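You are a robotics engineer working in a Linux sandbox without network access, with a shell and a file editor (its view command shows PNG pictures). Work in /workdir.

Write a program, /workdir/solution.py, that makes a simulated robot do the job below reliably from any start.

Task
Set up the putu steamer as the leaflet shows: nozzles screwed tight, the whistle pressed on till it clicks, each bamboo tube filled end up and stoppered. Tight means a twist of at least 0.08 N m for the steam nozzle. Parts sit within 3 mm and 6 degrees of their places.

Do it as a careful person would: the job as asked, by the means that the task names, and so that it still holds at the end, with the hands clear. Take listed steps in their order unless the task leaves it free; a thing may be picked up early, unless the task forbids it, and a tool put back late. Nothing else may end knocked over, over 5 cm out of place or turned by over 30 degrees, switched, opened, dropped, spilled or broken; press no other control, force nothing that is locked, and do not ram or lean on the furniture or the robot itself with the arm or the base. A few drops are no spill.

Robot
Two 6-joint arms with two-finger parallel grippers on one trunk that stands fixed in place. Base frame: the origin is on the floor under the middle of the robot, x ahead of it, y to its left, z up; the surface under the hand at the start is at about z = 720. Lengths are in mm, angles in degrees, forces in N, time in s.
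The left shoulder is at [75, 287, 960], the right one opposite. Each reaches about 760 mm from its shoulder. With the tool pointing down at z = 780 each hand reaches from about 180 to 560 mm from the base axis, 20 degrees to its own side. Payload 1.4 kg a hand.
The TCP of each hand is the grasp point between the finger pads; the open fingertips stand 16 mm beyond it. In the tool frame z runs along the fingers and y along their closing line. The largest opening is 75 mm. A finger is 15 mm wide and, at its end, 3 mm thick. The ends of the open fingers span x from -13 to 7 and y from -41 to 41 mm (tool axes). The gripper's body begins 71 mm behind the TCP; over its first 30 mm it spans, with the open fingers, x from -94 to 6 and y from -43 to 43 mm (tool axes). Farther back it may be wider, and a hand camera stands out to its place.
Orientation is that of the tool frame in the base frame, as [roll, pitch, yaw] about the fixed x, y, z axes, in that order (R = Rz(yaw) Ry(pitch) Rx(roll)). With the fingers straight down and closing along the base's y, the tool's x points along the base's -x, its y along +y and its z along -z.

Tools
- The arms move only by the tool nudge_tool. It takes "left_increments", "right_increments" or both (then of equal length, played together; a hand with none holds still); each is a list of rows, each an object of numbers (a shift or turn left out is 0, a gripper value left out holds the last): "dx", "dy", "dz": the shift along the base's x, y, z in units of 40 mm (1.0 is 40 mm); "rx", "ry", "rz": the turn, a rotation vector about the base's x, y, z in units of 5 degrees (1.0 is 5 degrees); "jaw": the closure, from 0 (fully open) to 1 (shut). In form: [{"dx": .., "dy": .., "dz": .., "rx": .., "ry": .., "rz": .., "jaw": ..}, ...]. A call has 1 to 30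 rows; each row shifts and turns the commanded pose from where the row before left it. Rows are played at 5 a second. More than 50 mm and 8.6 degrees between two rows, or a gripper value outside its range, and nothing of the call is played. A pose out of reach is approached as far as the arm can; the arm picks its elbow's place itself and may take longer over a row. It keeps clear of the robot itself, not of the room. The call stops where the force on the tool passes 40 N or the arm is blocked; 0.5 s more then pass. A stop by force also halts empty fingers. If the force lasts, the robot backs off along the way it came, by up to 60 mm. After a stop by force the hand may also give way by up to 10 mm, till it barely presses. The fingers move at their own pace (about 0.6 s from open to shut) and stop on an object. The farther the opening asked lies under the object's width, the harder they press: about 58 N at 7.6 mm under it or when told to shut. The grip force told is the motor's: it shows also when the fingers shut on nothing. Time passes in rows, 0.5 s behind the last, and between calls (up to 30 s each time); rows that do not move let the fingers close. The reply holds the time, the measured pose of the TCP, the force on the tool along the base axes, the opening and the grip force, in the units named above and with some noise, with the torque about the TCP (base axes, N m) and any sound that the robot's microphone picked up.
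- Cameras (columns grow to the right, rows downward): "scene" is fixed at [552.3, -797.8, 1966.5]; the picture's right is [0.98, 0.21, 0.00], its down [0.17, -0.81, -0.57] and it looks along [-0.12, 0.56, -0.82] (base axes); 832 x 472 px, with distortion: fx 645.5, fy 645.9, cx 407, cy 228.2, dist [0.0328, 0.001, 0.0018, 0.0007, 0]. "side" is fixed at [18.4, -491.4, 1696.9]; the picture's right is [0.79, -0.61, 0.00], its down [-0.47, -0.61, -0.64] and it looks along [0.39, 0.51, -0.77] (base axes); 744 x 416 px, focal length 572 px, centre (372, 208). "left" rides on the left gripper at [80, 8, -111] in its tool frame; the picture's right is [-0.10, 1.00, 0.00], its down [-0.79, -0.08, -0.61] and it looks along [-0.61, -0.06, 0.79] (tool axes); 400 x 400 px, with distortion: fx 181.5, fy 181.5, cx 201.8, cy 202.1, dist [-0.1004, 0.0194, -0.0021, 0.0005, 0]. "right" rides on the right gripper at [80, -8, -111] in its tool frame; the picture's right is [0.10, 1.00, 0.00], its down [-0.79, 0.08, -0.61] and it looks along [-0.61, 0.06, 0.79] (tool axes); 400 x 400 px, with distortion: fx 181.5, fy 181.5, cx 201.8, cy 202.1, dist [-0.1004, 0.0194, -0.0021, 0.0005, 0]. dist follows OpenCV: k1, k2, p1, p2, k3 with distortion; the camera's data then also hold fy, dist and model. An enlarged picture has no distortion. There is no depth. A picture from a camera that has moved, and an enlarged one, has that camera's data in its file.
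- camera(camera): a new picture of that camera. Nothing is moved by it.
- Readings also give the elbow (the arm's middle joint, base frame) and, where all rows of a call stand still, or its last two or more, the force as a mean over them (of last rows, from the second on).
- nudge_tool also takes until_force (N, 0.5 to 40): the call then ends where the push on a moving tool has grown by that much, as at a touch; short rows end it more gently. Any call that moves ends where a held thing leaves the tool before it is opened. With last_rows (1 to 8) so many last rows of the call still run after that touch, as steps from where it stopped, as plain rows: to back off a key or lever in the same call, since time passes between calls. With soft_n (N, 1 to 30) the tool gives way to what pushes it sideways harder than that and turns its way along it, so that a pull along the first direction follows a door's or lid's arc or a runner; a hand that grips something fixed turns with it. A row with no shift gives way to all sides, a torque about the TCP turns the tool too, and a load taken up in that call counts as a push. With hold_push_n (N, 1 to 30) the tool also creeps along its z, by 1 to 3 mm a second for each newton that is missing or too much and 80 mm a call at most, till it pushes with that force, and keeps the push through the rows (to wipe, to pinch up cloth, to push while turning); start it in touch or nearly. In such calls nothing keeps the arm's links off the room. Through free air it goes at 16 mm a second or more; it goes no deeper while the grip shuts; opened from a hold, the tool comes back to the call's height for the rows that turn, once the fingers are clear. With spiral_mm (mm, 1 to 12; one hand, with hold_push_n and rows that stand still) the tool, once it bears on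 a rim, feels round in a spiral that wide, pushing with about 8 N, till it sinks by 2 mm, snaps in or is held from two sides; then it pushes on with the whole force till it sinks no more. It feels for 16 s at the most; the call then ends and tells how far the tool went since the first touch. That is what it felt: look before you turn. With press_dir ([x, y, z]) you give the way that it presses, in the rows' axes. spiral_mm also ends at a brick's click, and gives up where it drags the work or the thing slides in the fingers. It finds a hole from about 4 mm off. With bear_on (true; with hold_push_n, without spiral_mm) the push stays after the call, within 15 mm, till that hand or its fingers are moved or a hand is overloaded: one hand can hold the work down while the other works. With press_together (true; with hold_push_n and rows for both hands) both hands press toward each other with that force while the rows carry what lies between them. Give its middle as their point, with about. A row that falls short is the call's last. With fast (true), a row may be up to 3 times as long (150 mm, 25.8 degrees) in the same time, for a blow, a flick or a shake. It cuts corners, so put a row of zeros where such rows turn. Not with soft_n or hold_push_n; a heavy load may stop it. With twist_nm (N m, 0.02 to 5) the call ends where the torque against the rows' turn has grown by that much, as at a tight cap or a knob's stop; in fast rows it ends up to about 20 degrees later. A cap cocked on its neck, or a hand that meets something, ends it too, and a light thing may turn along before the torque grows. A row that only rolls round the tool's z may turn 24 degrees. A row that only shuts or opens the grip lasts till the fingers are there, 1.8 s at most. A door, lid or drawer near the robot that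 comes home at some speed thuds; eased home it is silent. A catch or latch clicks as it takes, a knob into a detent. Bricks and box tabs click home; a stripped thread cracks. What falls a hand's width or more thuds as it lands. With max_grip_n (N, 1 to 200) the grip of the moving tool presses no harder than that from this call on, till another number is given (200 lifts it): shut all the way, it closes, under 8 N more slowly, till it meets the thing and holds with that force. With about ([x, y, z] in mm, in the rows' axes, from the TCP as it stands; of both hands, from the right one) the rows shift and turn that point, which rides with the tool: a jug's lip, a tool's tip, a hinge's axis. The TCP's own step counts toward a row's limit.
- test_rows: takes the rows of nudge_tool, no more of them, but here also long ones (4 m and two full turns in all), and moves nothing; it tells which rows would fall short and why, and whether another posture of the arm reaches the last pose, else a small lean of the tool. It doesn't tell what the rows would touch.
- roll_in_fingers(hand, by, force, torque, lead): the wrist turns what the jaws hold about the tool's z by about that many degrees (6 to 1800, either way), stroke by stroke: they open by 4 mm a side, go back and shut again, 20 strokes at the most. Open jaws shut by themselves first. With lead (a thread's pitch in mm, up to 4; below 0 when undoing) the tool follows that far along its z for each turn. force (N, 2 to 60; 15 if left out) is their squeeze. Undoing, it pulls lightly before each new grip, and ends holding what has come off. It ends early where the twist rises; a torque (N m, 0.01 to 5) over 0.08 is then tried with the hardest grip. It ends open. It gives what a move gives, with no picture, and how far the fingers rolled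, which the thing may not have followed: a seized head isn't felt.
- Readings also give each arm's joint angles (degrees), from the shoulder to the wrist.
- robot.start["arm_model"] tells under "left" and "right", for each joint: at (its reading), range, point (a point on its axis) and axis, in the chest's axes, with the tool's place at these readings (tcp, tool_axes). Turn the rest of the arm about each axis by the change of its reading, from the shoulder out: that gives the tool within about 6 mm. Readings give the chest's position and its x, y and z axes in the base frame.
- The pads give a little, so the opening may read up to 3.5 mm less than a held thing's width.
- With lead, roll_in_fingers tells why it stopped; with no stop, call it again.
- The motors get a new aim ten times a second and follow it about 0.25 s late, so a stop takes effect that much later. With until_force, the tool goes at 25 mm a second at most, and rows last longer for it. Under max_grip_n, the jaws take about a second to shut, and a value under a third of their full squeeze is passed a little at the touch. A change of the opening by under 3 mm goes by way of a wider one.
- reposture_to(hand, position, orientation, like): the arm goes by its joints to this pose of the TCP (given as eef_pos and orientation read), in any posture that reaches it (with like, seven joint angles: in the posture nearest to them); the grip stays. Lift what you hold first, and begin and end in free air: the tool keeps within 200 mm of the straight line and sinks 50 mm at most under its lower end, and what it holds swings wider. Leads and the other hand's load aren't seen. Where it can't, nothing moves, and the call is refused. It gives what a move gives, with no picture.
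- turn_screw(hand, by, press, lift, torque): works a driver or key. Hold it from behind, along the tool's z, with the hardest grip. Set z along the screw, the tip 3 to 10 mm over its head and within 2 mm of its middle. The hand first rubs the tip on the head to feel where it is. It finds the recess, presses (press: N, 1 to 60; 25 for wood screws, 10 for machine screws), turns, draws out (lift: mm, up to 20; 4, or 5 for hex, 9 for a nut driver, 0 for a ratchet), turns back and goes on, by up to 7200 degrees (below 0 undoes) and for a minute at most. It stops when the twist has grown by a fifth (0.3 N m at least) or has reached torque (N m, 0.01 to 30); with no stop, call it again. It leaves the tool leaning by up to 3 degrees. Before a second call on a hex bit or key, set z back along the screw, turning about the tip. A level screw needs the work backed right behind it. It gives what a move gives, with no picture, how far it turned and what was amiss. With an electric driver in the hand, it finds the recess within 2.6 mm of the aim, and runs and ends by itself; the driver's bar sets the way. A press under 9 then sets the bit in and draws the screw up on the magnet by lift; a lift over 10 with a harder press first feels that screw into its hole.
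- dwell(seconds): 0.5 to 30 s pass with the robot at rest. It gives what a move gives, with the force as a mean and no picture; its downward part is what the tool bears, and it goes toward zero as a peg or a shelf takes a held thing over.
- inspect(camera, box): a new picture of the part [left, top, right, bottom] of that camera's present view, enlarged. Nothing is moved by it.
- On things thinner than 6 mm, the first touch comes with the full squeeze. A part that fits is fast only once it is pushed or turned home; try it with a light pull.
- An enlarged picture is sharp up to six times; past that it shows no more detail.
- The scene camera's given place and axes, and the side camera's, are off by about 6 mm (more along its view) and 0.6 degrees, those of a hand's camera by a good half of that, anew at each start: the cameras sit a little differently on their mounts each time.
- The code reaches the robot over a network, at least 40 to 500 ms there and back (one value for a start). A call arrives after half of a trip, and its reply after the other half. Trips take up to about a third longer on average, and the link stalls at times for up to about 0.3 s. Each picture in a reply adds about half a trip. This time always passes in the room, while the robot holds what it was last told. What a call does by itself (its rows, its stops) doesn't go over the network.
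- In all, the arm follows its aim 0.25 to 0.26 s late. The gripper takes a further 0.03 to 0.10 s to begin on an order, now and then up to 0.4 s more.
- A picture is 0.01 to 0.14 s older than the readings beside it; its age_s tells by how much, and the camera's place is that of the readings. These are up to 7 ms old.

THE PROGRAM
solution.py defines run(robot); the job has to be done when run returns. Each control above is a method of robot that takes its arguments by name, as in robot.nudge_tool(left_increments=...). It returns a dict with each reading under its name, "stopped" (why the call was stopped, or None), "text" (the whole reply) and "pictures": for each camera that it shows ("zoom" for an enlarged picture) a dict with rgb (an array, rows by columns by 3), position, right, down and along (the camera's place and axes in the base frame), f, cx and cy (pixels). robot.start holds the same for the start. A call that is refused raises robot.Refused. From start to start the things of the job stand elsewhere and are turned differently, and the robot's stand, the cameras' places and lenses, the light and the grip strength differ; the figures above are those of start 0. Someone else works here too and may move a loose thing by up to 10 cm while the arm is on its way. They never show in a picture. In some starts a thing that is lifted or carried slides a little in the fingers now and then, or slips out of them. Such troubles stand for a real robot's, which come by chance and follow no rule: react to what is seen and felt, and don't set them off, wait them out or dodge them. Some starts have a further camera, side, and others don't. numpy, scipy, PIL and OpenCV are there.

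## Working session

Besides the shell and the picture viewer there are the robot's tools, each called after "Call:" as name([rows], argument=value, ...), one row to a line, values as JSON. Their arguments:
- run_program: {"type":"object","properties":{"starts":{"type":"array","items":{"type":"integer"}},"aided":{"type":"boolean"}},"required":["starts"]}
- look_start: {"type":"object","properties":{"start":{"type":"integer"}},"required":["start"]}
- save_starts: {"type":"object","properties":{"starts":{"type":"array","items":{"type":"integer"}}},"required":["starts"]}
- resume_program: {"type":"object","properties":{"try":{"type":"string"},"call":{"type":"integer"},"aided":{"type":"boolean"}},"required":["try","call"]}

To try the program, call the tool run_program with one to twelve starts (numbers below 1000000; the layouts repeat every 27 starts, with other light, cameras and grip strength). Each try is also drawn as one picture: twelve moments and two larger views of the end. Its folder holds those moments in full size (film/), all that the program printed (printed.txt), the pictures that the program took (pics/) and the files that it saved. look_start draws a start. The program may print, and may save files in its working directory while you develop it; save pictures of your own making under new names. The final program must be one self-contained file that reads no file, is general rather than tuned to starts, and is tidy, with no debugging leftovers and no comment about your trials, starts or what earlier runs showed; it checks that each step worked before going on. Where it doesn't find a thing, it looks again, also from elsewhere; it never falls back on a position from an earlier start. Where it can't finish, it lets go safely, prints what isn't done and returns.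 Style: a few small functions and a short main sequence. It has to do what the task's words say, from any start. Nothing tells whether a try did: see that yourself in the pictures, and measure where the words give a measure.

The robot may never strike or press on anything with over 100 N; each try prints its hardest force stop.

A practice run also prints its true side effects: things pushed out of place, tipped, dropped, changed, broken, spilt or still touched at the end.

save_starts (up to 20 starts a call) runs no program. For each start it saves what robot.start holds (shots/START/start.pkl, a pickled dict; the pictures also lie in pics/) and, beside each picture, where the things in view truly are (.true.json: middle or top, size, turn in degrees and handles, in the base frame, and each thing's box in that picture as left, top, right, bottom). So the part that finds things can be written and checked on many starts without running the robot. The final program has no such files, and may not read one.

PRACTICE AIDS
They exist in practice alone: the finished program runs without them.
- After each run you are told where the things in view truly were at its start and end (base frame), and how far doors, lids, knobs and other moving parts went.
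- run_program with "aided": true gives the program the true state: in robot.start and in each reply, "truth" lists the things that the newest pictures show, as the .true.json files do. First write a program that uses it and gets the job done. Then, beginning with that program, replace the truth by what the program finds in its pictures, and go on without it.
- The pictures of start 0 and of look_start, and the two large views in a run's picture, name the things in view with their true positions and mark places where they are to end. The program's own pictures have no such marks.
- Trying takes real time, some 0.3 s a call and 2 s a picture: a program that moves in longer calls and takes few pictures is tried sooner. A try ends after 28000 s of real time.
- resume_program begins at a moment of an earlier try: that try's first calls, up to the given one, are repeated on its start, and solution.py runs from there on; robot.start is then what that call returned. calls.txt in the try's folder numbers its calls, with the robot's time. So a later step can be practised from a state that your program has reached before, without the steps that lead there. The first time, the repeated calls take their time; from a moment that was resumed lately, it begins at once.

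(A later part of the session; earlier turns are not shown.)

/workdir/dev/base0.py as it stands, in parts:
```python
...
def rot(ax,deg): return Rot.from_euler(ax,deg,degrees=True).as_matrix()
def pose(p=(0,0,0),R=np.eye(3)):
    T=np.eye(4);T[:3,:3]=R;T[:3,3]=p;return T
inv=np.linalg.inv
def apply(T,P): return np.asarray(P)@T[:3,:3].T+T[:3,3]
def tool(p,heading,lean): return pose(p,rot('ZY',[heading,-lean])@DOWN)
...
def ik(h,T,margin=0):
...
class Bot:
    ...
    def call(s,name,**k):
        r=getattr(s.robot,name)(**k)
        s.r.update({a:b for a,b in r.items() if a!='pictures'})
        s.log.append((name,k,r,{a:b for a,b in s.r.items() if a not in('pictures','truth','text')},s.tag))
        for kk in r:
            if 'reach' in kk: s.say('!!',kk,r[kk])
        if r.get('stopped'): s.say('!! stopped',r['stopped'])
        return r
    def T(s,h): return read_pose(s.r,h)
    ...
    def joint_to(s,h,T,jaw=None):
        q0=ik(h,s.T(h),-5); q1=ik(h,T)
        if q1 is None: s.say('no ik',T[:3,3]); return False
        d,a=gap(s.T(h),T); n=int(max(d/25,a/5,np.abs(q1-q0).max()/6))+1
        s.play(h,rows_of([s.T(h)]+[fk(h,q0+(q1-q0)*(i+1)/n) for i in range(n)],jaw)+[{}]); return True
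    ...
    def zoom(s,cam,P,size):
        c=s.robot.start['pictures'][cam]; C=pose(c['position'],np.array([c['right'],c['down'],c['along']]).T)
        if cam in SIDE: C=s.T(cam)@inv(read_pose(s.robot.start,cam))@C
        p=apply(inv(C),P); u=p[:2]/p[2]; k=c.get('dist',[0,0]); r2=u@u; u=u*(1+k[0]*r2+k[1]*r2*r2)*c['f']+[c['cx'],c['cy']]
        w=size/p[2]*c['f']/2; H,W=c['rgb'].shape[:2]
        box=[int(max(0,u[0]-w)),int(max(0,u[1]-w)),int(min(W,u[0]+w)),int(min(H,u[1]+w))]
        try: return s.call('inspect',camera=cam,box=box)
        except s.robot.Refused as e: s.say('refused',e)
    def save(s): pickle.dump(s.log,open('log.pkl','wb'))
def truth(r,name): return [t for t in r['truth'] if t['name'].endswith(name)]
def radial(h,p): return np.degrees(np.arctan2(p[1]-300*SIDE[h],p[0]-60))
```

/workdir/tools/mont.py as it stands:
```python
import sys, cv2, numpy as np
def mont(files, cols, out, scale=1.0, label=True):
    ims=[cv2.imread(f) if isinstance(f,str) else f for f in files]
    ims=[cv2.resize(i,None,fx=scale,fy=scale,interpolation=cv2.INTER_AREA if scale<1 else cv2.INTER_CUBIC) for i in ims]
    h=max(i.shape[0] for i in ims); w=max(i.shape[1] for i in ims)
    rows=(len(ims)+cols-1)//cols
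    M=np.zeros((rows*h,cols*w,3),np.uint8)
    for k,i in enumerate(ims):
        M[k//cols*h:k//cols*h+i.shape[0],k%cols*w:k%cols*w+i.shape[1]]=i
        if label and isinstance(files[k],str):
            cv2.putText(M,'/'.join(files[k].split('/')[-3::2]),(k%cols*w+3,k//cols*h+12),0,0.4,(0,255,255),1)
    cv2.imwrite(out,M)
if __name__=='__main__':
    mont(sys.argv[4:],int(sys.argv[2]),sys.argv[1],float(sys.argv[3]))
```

View /workdir/v/a.png

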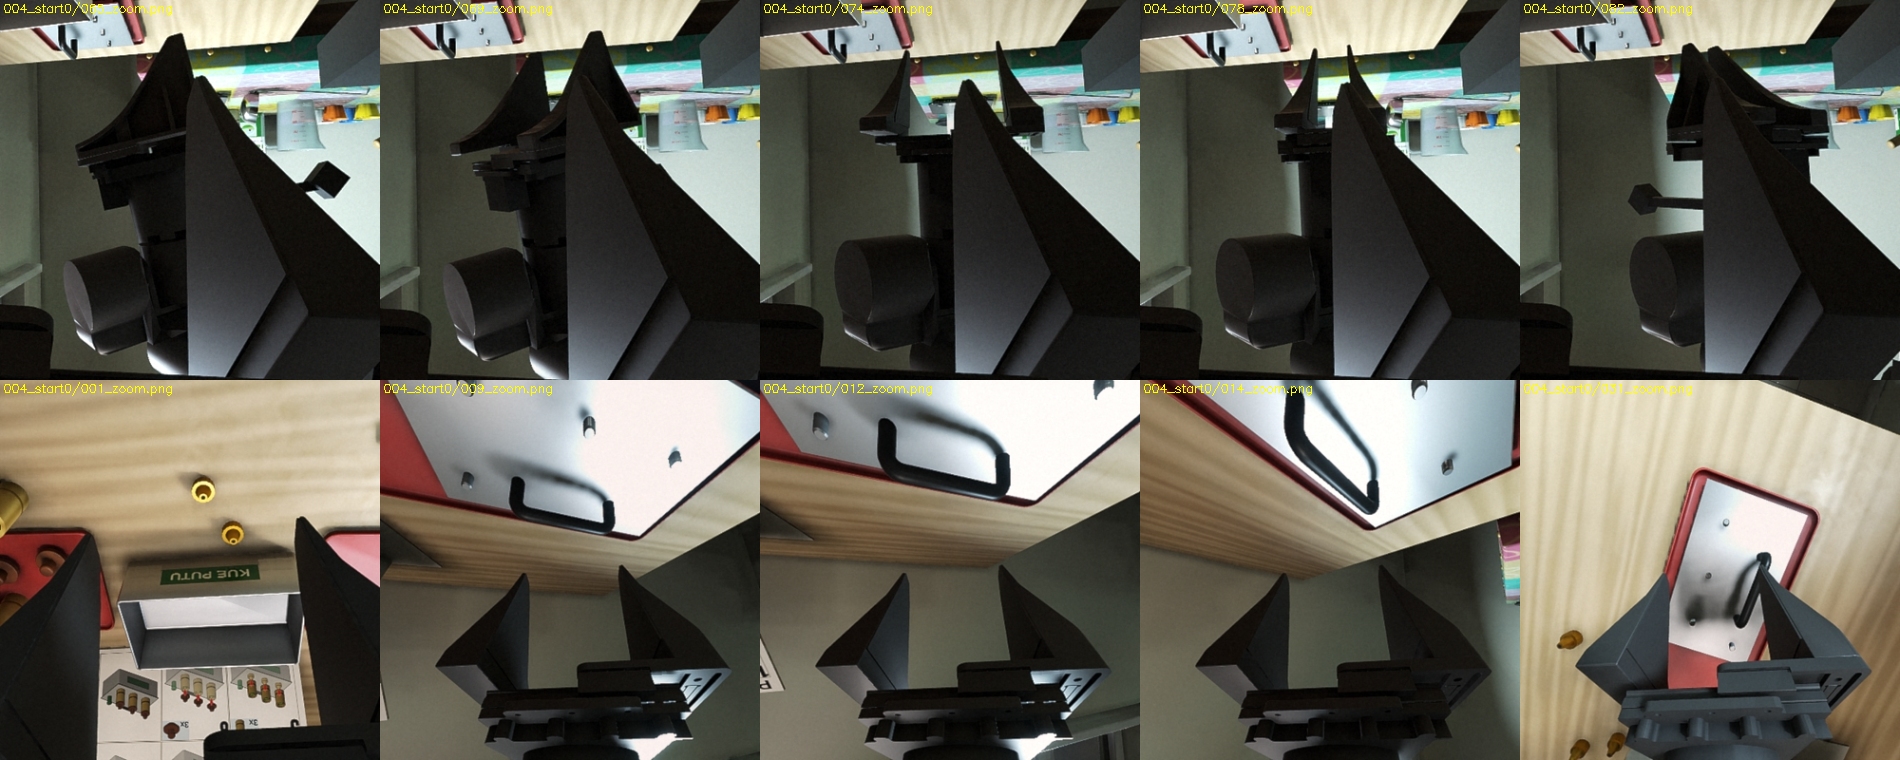

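```bash
cd /workdir && cat > tools/m1.py <<'EOF'
import sys; sys.path.insert(0,'/workdir/dev')
from base0 import *
import json
from scipy.optimize import least_squares
c=json.load(open('runs/002_start0/pics/006_zoom.json'))
px=np.array([[357,56],[639,98],[577,446],[275,397]])/1.1
obj=np.array([[-68,113,0],[68,113,0],[68,-113,0],[-68,-113,0]],float)
R=np.array([c['right'],c['down'],c['along']]); C=np.array(c['position'])
def proj(P): p=(P-C)@R.T; return p[:,:2]/p[:,2:]*c['f']+[c['cx'],c['cy']]
f=lambda x:(proj(apply(pose(x[:3],rot('z',x[3])),obj))-px).ravel()
s=least_squares(f,[505,453,735,0]); print(s.x,s.fun); T=pose(s.x[:3],rot('z',s.x[3]))
def back(u,z):
    d=R.T@[(u[0]/1.1-c['cx'])/c['f'],(u[1]/1.1-c['cy'])/c['f'],1]; o=apply(inv(T),C); d=T[:3,:3].T@d; return o+d*(z-o[2])/d[2]
for u in [(427.5,114),(404,218.5),(379,328),(516,373)]: print([back(u,z) for z in (8,10,12,14)])
for u in [(426.5,128),(403,232),(378,341),(514.5,390),(514,322)]: print(back(u,0))
for u in [(548,140),(521,268)]: print(back(u,33))
EOF
python3 tools/m1.py
cat > solution.py <<'EOF'
import sys; sys.path.insert(0,'/workdir/dev')
from base0 import *
def run(robot):
    b=Bot(robot)
    try:
        for h,name,k,size in [('left','nozzle',0,55),('right','whistle',0,65),('right','stopper',2,70),('right','tube',2,100)]:
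            t=truth(robot.start,name)[k]; c=np.array(t['centre']); b.tag=name
            top=t['foot_top_z'][1]
            a=radial(h,c); u=np.array([np.cos(np.radians(a)),np.sin(np.radians(a)),0])
            b.joint_to(h,tool(c-60*u+[0,0,130],a,35))
            for ln,back,dz in [(10,10,20),(25,10,20),(40,10,25),(50,20,55)]:
                p=c-back*u; p[2]=top+dz
                if ik(h,tool(p,a,ln)) is None: continue
                b.joint_to(h,tool(p+[0,0,0],a,ln),jaw=0.1)
                b.zoom(h,c,size+15)
            b.joint_to(h,tool(c-60*u+[0,0,130],a,35))
        b.joint_to('right',tool([300,-400,900],0,10))
        lid=np.array(truth(robot.start,'lid')[0]['centre']); h='left'; b.tag='lid'
        b.joint_to(h,tool(lid+[-30,0,100],0,35))
        b.joint_to(h,tool(lid+[-30,0,25],0,50))
        for P in ([-30,0,-12],[-68,70,-20],[30,-88,-12],[-30,-70,-12]): b.zoom(h,lid+P,60)
        b.zoom(h,lid+[30,0,0],140); b.call('inspect',camera=h,box=[0,0,400,400])
        b.joint_to(h,tool(lid+[-30,0,120],0,35))
        bo=np.array(truth(robot.start,'boiler')[0]['centre']); b.tag='boiler'
        for d,hd,ln in [([-60,60,130],-30,20),([-60,30,90],-20,30),([-20,80,100],-70,15)]:
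            b.joint_to(h,tool(bo+d,hd,ln)); b.zoom(h,bo,330); b.zoom(h,bo+[-78,100,40],70)
    finally: b.save()
EOF
```

```text
[501.81 457.63 719.11  -0.43] [ 0.1  -0.22 -0.19  0.17  0.1   0.04 -0.02  0.  ]
[array([-28.19,  72.24,   8.  ]), array([-28.04,  70.1 ,  10.  ]), array([-27.9 ,  67.95,  12.  ]), array([-27.76,  65.81,  14.  ])]
[array([-28.3 ,   1.75,   8.  ]), array([-28.16,  -0.28,  10.  ]), array([-28.02,  -2.31,  12.  ]), array([-27.88,  -4.34,  14.  ])]
[array([-28.58, -68.88,   8.  ]), array([-28.44, -70.79,  10.  ]), array([-28.3 , -72.71,  12.  ]), array([-28.15, -74.62,  14.  ])]
[array([ 35.64, -82.83,   8.  ]), array([ 35.67, -84.72,  10.  ]), array([ 35.71, -86.62,  12.  ]), array([ 35.75, -88.51,  14.  ])]
[-27.78  71.33   0.  ]
[-27.96   1.13   0.  ]
[-28.32 -69.26   0.  ]
[ 36.26 -85.64   0.  ]
[ 30.23 -44.35   0.  ]
[30.35 40.48 33.  ]
[ 29.47 -42.93  33.  ]
```

Call:
run_program(starts=[8], aided=true)

```text
start 8: the program ran to its end; ended at 70 s after 55 calls; force stops 0; side effects: none; picture: runs/005_start8/film.png
truly, at the start (base frame, mm): putu boiler middle [527.0, -7.0, 760.0], turned -83.0 degrees; boiler lid middle [493.0, 349.0, 750.0], turned -90.0 degrees; bamboo tube middle [550.0, -189.0, 756.0], turned 26.0 degrees; wooden stopper middle [447.0, -186.0, 740.0], turned -23.0 degrees; bamboo tube middle [522.0, -294.0, 756.0], turned 32.0 degrees; wooden stopper middle [455.0, -272.0, 740.0], turned 24.0 degrees; bamboo tube middle [451.0, -429.0, 756.0], turned -54.0 degrees; wooden stopper middle [447.0, -362.0, 740.0], turned -90.0 degrees; steam nozzle middle [702.0, 324.0, 733.0], turned 164.0 degrees; steam nozzle middle [362.0, 235.0, 733.0], turned -9.0 degrees; steam nozzle middle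 [411.0, -74.0, 733.0], turned 159.0 degrees; steam whistle middle [362.0, -474.0, 738.0], turned -8.0 degrees; red bamboo tray middle [493.0, -316.0, 726.0], turned -90.0 degrees; red putu tray middle [493.0, 304.0, 726.0], turned -90.0 degrees
truly, at the end (base frame, mm): putu boiler middle [527.0, -7.0, 760.0], turned -83.0 degrees; boiler lid middle [493.0, 349.0, 750.0], turned -90.0 degrees; bamboo tube middle [550.0, -189.0, 756.0], turned 26.0 degrees; wooden stopper middle [447.0, -186.0, 740.0], turned -23.0 degrees; bamboo tube middle [522.0, -294.0, 756.0], turned 32.0 degrees; wooden stopper middle [455.0, -272.0, 740.0], turned 24.0 degrees; bamboo tube middle [451.0, -429.0, 756.0], turned -54.0 degrees; wooden stopper middle [447.0, -362.0, 740.0], turned -90.0 degrees; steam nozzle middle [702.0, 324.0, 733.0], turned 164.0 degrees; steam nozzle middle [362.0, 235.0, 733.0], turned -9.0 degrees; steam nozzle middle [411.0, -74.0, 733.0], turned 159.0 degrees; steam whistle middle [362.0, -474.0, 738.0], turned -8.0 degrees; red putu tray middle [493.0, 304.0, 726.0], turned -90.0 degrees; red bamboo tray middle [493.0, -316.0, 726.0], turned -90.0 degrees; steamer leaflet middle [758.0, -56.0, 853.0], turned -80.0 degrees
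```

```bash
cd /workdir && cat runs/005_start8/log.txt; python3 - <<'EOF'
import sys,glob,cv2; sys.path.insert(0,'tools')
from mont import mont
fs=sorted(glob.glob('runs/005_start8/pics/*zoom.png')); print(len(fs))
ims=[]
for k,f in enumerate(fs):
    i=cv2.imread(f)[::-1,::-1].copy(); cv2.putText(i,str(k),(5,25),0,0.8,(0,255,255),2); ims.append(i)
mont([ims[k] for k in (0,2,3,4,6,7,8,10,11,12,14,15,16,17,18,20,22,23,24,26)],5,'v/a.png',0.95)
EOF
```

```text
26Traceback (most recent call last):
  File "<stdin>", line 7, in <module>
IndexError: list index out of range
```

View /workdir/v/a.png

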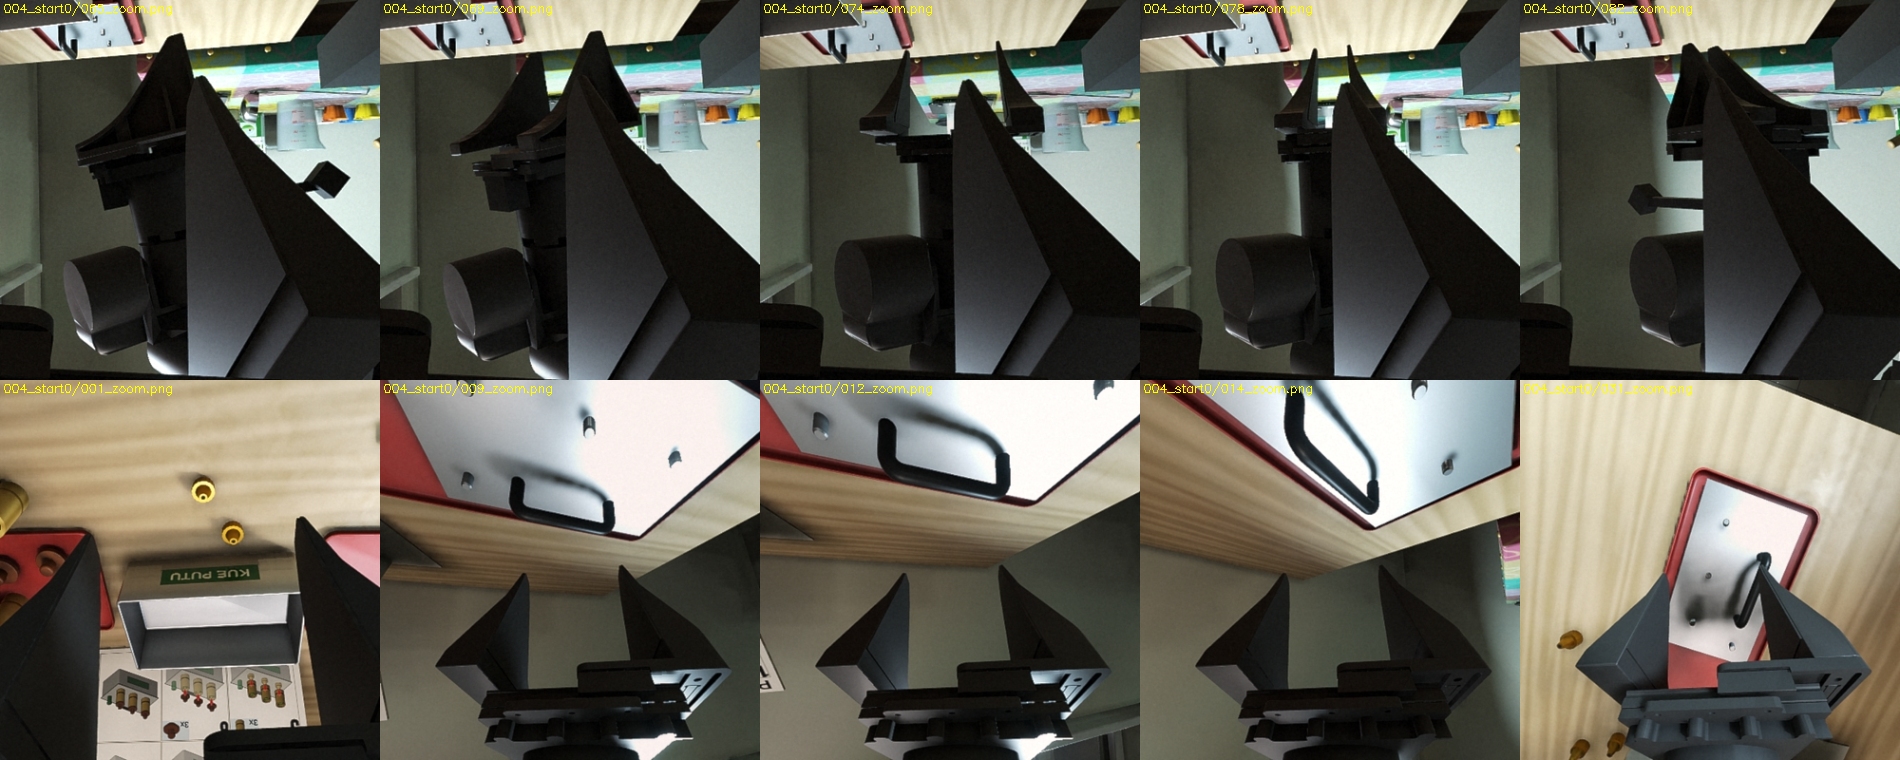

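```bash
cd /workdir && python3 - <<'EOF'
import sys,glob,cv2; sys.path.insert(0,'tools')
from mont import mont
fs=sorted(glob.glob('runs/005_start8/pics/*zoom.png')); print(len(fs))
ims=[]
for k,f in enumerate(fs):
    i=cv2.imread(f)[::-1,::-1].copy(); cv2.putText(i,str(k),(5,25),0,0.8,(0,255,255),2); ims.append(i)
mont([ims[k] for k in (0,1,2,4,5,6,8,9,10,12,13,14,15,16,17,18,20,21,22,24)],5,'v/a.png',0.95)
EOF
```

```text
26
```

View /workdir/v/a.png

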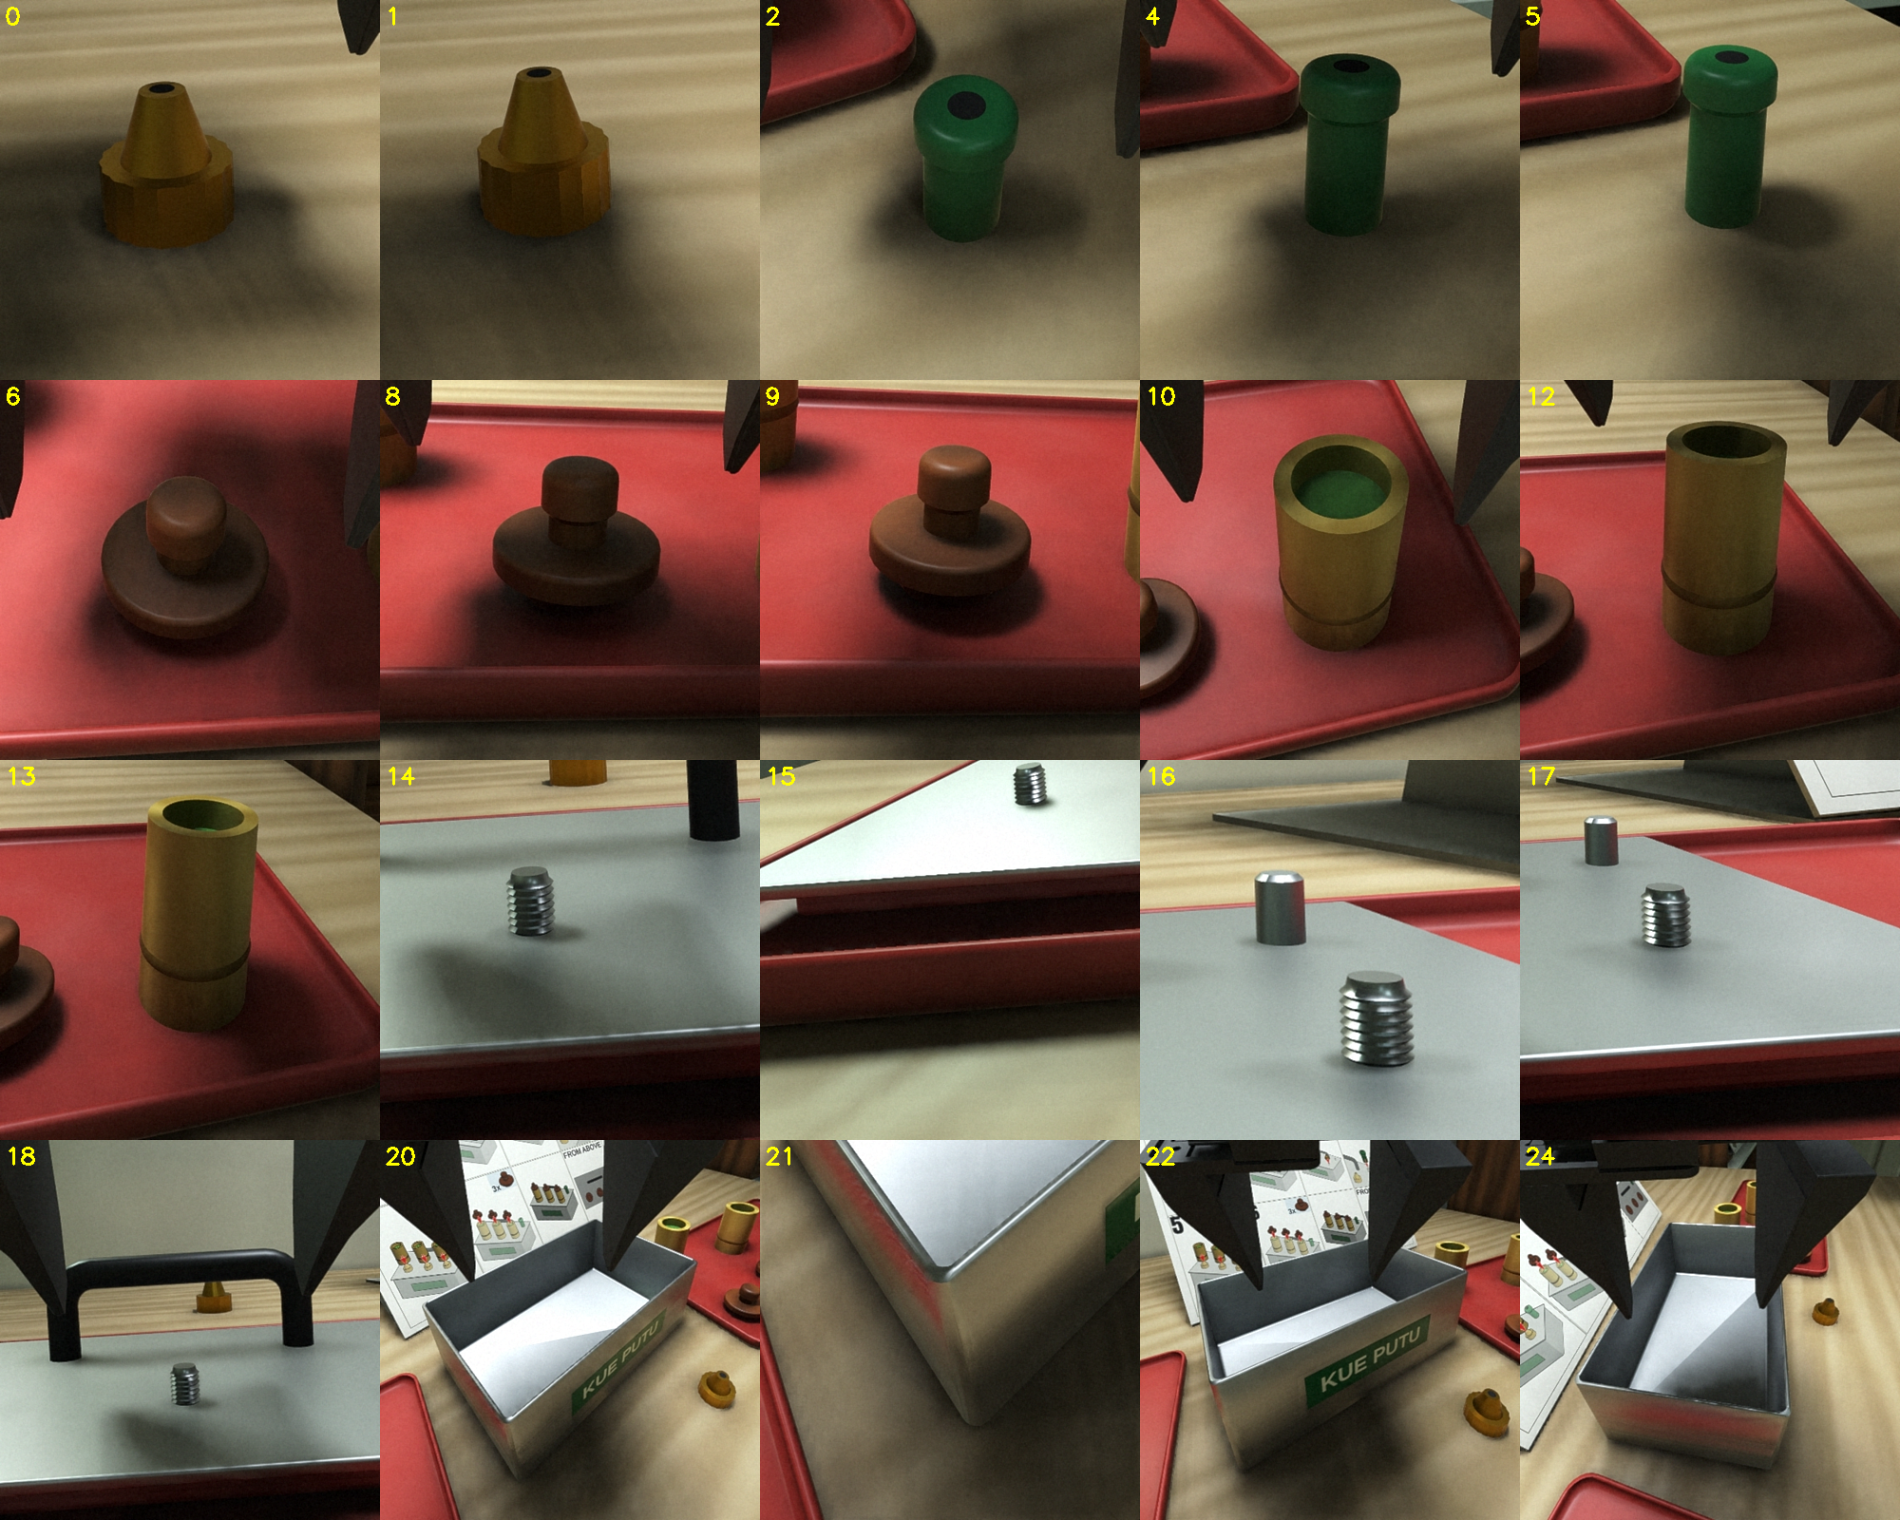

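```bash
cd /workdir && cat > dev/vis0.py <<'EOF'
from base0 import *
from scipy.spatial import ConvexHull
from functools import cached_property
norm=np.linalg.norm
def lathe(*profile, at=(0,0,0), sides=40):
    a=np.arange(sides)*2*np.pi/sides
    k=1+(np.pi/sides)**2/4
    return np.vstack([np.c_[k*r*np.cos(a),k*r*np.sin(a),0*a+z] for r,z in profile])+at
def box(xs,ys,zs): return np.array([(x,y,z) for x in xs for y in ys for z in zs],float)
def rod(a,b,r):
    a,b=np.array(a,float),np.array(b,float)
    R=Rot.align_vectors([b-a],[[0,0,1]])[0].as_matrix()
    return lathe((r,0),(r,norm(b-a)),sides=16)@R.T+a
class Shape:
    def __init__(self,*pieces,step=2.5):
        self.planes=[]; edges=[]
        for k,cloud in enumerate(pieces):
            hull=ConvexHull(cloud); eq=hull.equations
            self.planes.append(np.unique(eq.round(6),axis=0))
            for i,j in np.argwhere(hull.neighbors>np.arange(len(eq))[:,None]):
                n1,n2=eq[i,:3],eq[hull.neighbors[i,j],:3]
                if n1@n2<0.9999:
                    a,b=cloud[np.delete(hull.simplices[i],j)]
                    n=max(1,round(norm(b-a)/step))
                    edges+=[(a+(b-a)*(m+.5)/n,(b-a)/n,n1,n2,[k]*3) for m in range(n)]
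        self.points,self.tangents,self.n1,self.n2,pc=np.array(edges).transpose(1,0,2)
        self.piece=pc[:,0].astype(int)
        self.sharp=(self.n1*self.n2).sum(1)<0.75
        self.cloud=np.vstack(pieces)
        self.middle=(self.cloud.min(0)+self.cloud.max(0))/2
    def hides(self,P,eye,grow=-0.05):
        hidden=np.zeros(len(P),bool)
        for eq in self.planes:
            a=P@eq[:,:3].T+eq[:,3]-grow; b=(eye-P)@eq[:,:3].T+1e-9
            t=-a/b
            hidden|=np.where(b<0,t,0).max(1,initial=0)<np.where(b>0,t,1).min(1,initial=1)
        return hidden
    def outline(self,eye):
        f1,f2=(((eye-self.points)*n).sum(1)>0 for n in (self.n1,self.n2))
        i=np.flatnonzero((f1!=f2)|(f1&self.sharp))
        return i[~self.hides(self.points[i],eye)]
class View:
    def __init__(self,pic,frame=np.eye(4)):
        self.rgb=pic['rgb']; self.f=pic['f']; self.c=np.array([pic['cx'],pic['cy']])-0.5
        R=Rot.from_matrix(np.array([pic['right'],pic['down'],pic['along']]).T).as_matrix()
        self.T=frame@pose(pic['position'],R); self.blockers=[]
        self.size=np.array(self.rgb.shape[1::-1])
    def project(self,P):
        p=(P-self.T[:3,3])@self.T[:3,:3]
        return p[...,:2]/np.maximum(p[...,2:],1)*self.f+self.c
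    @cached_property
    def slopes(self):
        img=cv2.GaussianBlur(np.sqrt(self.rgb.astype(np.float32)+4),(0,0),0.9)
        img=img@np.float32([[1,1,1],[1,-1,0],[.5,.5,-1]]).T
        gx,gy=cv2.Scharr(img,-1,1,0),cv2.Scharr(img,-1,0,1)
        grain=np.maximum(np.percentile(np.hypot(gx,gy)[::3,::3],40,axis=(0,1)),[1.2,.5,.5]).astype(np.float32)
        return gx/grain,gy/grain
    @cached_property
    def distances(self):
        gx,gy=self.slopes
        k=(gx*gx+gy*gy).argmax(2)[...,None]
        dx,dy=(np.take_along_axis(g,k,2)[...,0] for g in (gx,gy))
        edge=cv2.Canny((dx*50).astype(np.int16),(dy*50).astype(np.int16),3.2*50,5*50,L2gradient=True)>0
        self.edge=edge
        ang=np.arctan2(dy,dx)*8/np.pi
        return np.array([cv2.distanceTransform(np.uint8(~(edge&(abs((ang-b+4)%8-4)<1))),cv2.DIST_L2,3) for b in range(8)])
    def outline(self,shape,T,most=400):
        i=shape.outline(apply(inv(T),self.T[:3,3]))
        P=apply(T,shape.points[i]); u=self.project(P)
        keep=((u>3)&(u<self.size-4)).all(1)
        for other,B,grow in self.blockers:
            keep[keep]=~other.hides(apply(inv(B),P[keep]),apply(inv(B),self.T[:3,3]),grow)
        i,P,u=i[keep],P[keep],u[keep]
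        t=self.project(P+0.01*shape.tangents[i]@T[:3,:3].T)-u
        length=norm(t,axis=1)+1e-9
        J=np.stack([self.project(P+0.01*d)-u for d in [*np.eye(3),*(np.cross(np.radians(a),P-apply(T,shape.middle)) for a in np.eye(3))]],2)*100
        self.idx=i
        return u,t[:,::-1]*[1,-1]/length[:,None],np.minimum(length*100/8,1),J
    def match(self,u,n,blur):
        b=np.round(np.arctan2(n[:,1],n[:,0])*8/np.pi).astype(int)%8
        x,y=np.moveaxis(np.clip(u+.5,0,self.size-1).astype(int),-1,0)
        return np.exp(-0.5*(np.minimum(self.distances[b,y,x],99)/blur)**2)
    def crossings(self,u,n,reach):
        s=np.arange(-reach-1,reach+2,dtype=float)
        g=0
        for side in (-1.5,0,1.5):
            at=np.float32(u[:,None]+s[:,None]*n[:,None]+side*(n[:,::-1]*[1,-1])[:,None])
            g=g+np.stack([cv2.remap(im,at,None,cv2.INTER_LINEAR) for im in self.slopes],-1)/3
        across=((g*n[:,None,None]).sum(-1)**2).sum(-1); along=(g**2).sum((-1,-2))-across
        m=np.sqrt(across); a,b,c=m[:,:-2],m[:,1:-1],m[:,2:]
        peak=(b>a)&(b>=c)&(along[:,1:-1]<0.3*b*b+2)
        return s[1:-1]+np.where(peak,0.5*(c-a)/np.maximum(2*b-a-c,1e-6),0), peak*b**4/(b**4+3.**4)
def nudged(T,d,about):
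    c=apply(T,about); R=Rot.from_rotvec(d[3:],degrees=True).as_matrix()
    return pose(c+d[:3]-R@c,R)@T
def spread(mm,deg,arm=(0,0,0)):
    """matrix whose columns are 1-sigma motions; turns are about a point from which the shape's middle lies at arm"""
    S=np.diag(np.r_[np.ones(3)*mm,np.ones(3)*deg])
    S[:3,3:]=np.cross(np.radians(S[3:,3:]),arm).T
    return S
RNG=np.random.default_rng(0)
def search(shape,view,T,S,count=1500):
    u,n,w,J=view.outline(shape,T)
    if w.sum()<5: return T
    k=slice(None,None,len(u)//150+1); u,n,w,J=u[k],n[k],w[k],J[k]@S
    px=np.sqrt((J**2).sum((1,2)).mean()/2)
    lam,V=np.linalg.eigh(np.einsum('nik,nil->kl',J,J)/len(J))
    Z=RNG.normal(size=(count,6)); Z[0]=0
    for blur in np.geomspace(max(px/4,2),1.5,5):
        score=view.match(u+(J@Z.T).transpose(2,0,1),n,blur)@w/w.sum()-0.004*(Z**2).sum(1)
        top=Z[np.argsort(-score)[:30]]
        Z=np.vstack([top,np.repeat(top,20,0)+(RNG.normal(size=(600,6))*np.minimum(0.4,0.6*blur/np.sqrt(abs(lam)+1e-9)))@V.T])
    return nudged(T,S@top[0],shape.middle)
def offset(T0,T,about): return np.r_[apply(T,about)-apply(T0,about),Rot.from_matrix(T[:3,:3]@T0[:3,:3].T).as_rotvec(degrees=True)]
def refine(shape,views,T,T0,S,blurs=(3,2,1.2,0.8),out=None):
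    prior=inv(S@S.T)
    for blur in blurs:
        rows=[]
        for v in views:
            u,n,w,J=v.outline(shape,T)
            if len(u): rows.append((np.einsum('ni,nik->nk',n,J),w,*v.crossings(u,n,int(3*blur)+1),v.idx))
        if not rows: return T,0,S@S.T
        A,w,at,strength,idx=(np.concatenate(x) for x in zip(*rows))
        d=np.zeros(6); d0=offset(T0,T,shape.middle)
        for _ in range(6):
            p=strength*np.exp(-0.5*((at-(A@d)[:,None])/blur)**2); total=p.sum(1)+1e-9
            W=w*total/(total+0.3)/blur**2/4
            H=A.T@(A*W[:,None])+prior
            d=np.linalg.solve(H,A.T@(W*(p*at).sum(1)/total)-prior@d0)
        T=nudged(T,d,shape.middle)
    if out is not None: out.update(idx=idx,res=(p*at).sum(1)/total-A@d,W=W)
    q=(strength*np.exp(-0.5*((at-(A@d)[:,None])/1.2)**2)).max(1)
    return T,q@w/(w.sum()+3),inv(H)
def locate(shape,views,T0,S):
    return refine(shape,views,search(shape,views[0],T0,S),T0,S)
def draw(view,items,scale=1,text=None,flip=False):
    im=cv2.resize(view.rgb[:,:,::-1],None,fx=scale,fy=scale,interpolation=cv2.INTER_CUBIC)
    for shape,T,col in items:
        u=view.outline(shape,T)[0]
        for p in (u+.5)*scale-.5: cv2.circle(im,tuple(int(round(x*16)) for x in p),12,col,-1,cv2.LINE_AA,4)
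    if flip: im=im[::-1,::-1].copy()
    if text: cv2.putText(im,text,(4,16),0,0.5,(0,255,255),1)
    return im
STUDS=[(-28,70,0),(-28,0,0),(-28,-70,0)]; PIPE=(36,-86,0)
def make_lid(hx=68,hy=113,sr=3.8,sh=10,tr=3.2,px=36,py=-86,ph=12,pr=4,hy2=46,hz=33,hr=6,sx=-28,sy=70,hxx=30):
    return Shape(box((-hx,hx),(-hy,hy),(-0.01,0)),*[lathe((sr,0),(sr,sh-1.5),(tr,sh),at=(sx,y,0),sides=16) for y in (sy,0,-sy)],lathe((pr,0),(pr,ph-1),(pr-1,ph),at=(px,py,0),sides=16),
       rod((hxx,hy2,0),(hxx,hy2,hz-10),hr),rod((hxx,-hy2,0),(hxx,-hy2,hz-10),hr),rod((hxx,10-hy2,hz),(hxx,hy2-10,hz),hr))
def make_nozzle(r=12.8,h=12,r1=9,r2=4.5,H=26,d=2.5): return Shape(lathe((r,0),(r,h)),lathe((r1,h),(r2,H),sides=24),lathe((d,H),(d,H+.02),sides=12))
def make_whistle(r=9,h=28,R=11,H=36,f=3,d=4): return Shape(lathe((r,0),(r,h)),lathe((R,h),*[(R-f+f*np.cos(a),H-f+f*np.sin(a)) for a in np.radians([0,30,60,90])]),lathe((d,H),(d,H+.02),sides=16))
def make_stopper(r=13,h=8,R=20,h2=14,rn=7,h3=22,rk=9,H=32,f=3): return Shape(lathe((r,0),(r,h)),lathe((R,h),(R,h2-1),(R-.3,h2-.3),(R-1,h2)),lathe((rn,h2),(rn,h3),sides=24),lathe((rk,h3),*[(rk-f+f*np.cos(a),H-f+f*np.sin(a)) for a in np.radians([0,30,60,90])],sides=24))
def make_tube(R=18,H=64,r=14,n0=16,n1=19,rn=18.7): return Shape(lathe((R,0),(R,H)),lathe((r,H),(r,H+.02)),lathe((R,n0),(rn,(n0+n1)/2),(R,n1)))
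EOF
cat > tools/t1.py <<'EOF'
import sys; sys.path[:0]=['/workdir/dev','/workdir/tools']
from vis0 import *
from mont import mont
L=pickle.load(open('runs/005_start8/log.pkl','rb'))
SH=dict(nozzle=make_nozzle(),whistle=make_whistle(),stopper=make_stopper(),tube=make_tube(),lid=make_lid())
K=dict(nozzle=0,whistle=0,stopper=2,tube=2,lid=0)
ims=[]
for name,k,r,st,tag in L:
    if name=='inspect' and tag in SH:
        t=truth(L[0][2],tag)[K[tag]]; T0=pose([*t['centre'][:2],t['foot_top_z'][0]+(12 if tag=='lid' else 0)],rot('z',t['yaw']+90))
        v=View(r['pictures']['zoom']); t0=time.time()
        T,q,C=locate(SH[tag],[v],T0,spread(6,3))
        print(tag,'%.2f'%q,offset(T0,T,SH[tag].middle),np.sqrt(np.diag(C)),'%.2fs'%(time.time()-t0))
        ims.append(draw(v,[(SH[tag],T,(255,255,0))],1,'%.2f'%q,True))
mont([ims[i] for i in (0,1,2,4,6,8,9,10,12,18,19,16)],4,'v/a.png',1.1)
EOF
python3 tools/t1.py
```

```text
nozzle 0.80 [ 4.39  3.51  4.41  0.66 -0.69  0.46] [0.44 0.06 0.21 0.38 0.52 2.84] 0.05s
nozzle 0.77 [ 4.5   3.67  6.6   0.87 -0.61 -0.05] [0.5  0.06 0.22 0.37 0.54 2.83] 0.05s
whistle 0.86 [ 5.11 -6.54 -0.18 -0.78 -0.97  0.04] [0.39 0.21 0.52 0.3  0.38 2.89] 0.04s
whistle 0.83 [ 4.93 -7.44  3.1  -1.11 -0.74 -0.64] [0.44 0.24 0.37 0.33 0.44 2.86] 0.04s
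whistle 0.81 [ 4.66 -6.01  6.38 -1.43 -1.05 -0.79] [0.45 0.24 0.23 0.39 0.48 2.85] 0.04s
whistle 0.85 [ 4.79 -6.5   8.19 -1.45 -1.03 -0.89] [0.5  0.27 0.26 0.38 0.49 2.88] 0.04s
stopper 0.74 [ 5.39 -0.09 -0.03 -0.28 -0.94 -0.37] [0.33 0.07 0.39 0.41 0.63 2.86] 0.04s
stopper 0.78 [ 6.22 -1.55  2.5  -0.26 -1.18 -0.25] [0.38 0.07 0.3  0.38 0.49 2.8 ] 0.04s
stopper 0.68 [ 5.46 -2.17  5.48 -0.36 -1.5  -0.35] [0.47 0.08 0.23 0.38 0.44 2.79] 0.04s
stopper 0.77 [ 6.06 -0.47  7.7  -0.41 -1.73 -0.09] [0.52 0.09 0.25 0.37 0.41 2.8 ] 0.04s
tube 0.60 [ 2.62 -3.21  4.12 -0.5  -2.01  1.14] [0.28 0.1  0.4  0.21 0.21 2.94] 0.04s
tube 0.60 [ 3.97 -3.25  5.2  -0.59 -2.04  0.01] [0.3  0.11 0.28 0.23 0.25 2.99] 0.04s
tube 0.59 [ 3.26 -3.35  7.57 -0.89 -2.33 -0.48] [0.31 0.11 0.19 0.25 0.27 2.98] 0.04s
tube 0.59 [ 3.47 -2.91  9.41 -1.03 -2.51  0.72] [0.36 0.12 0.23 0.26 0.29 2.96] 0.05s
lid 0.83 [ 1.51  4.04  3.26  1.56 -0.55 -1.46] [0.7  0.12 0.24 0.13 0.09 0.19] 0.05s
lid 0.91 [ 3.48  3.73  2.23  2.32 -0.36 -0.34] [1.28 0.56 0.71 0.3  0.33 0.67] 0.05s
lid 0.78 [ 2.86  2.98  3.34  1.59 -0.64 -2.16] [0.92 0.53 0.43 0.18 0.1  0.15] 0.05s
lid 0.83 [ 2.02  3.61  3.14  1.35 -0.64 -2.23] [0.62 0.37 0.31 0.12 0.11 0.15] 0.04s
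lid 0.80 [ 6.36  3.47  1.86  1.34 -0.81 -2.43] [0.4  0.12 0.12 0.11 0.08 0.18] 0.05s
lid 0.82 [ 1.68  3.15  2.88  1.35 -0.64 -2.51] [0.69 0.51 0.28 0.22 0.27 0.51] 0.05s
```

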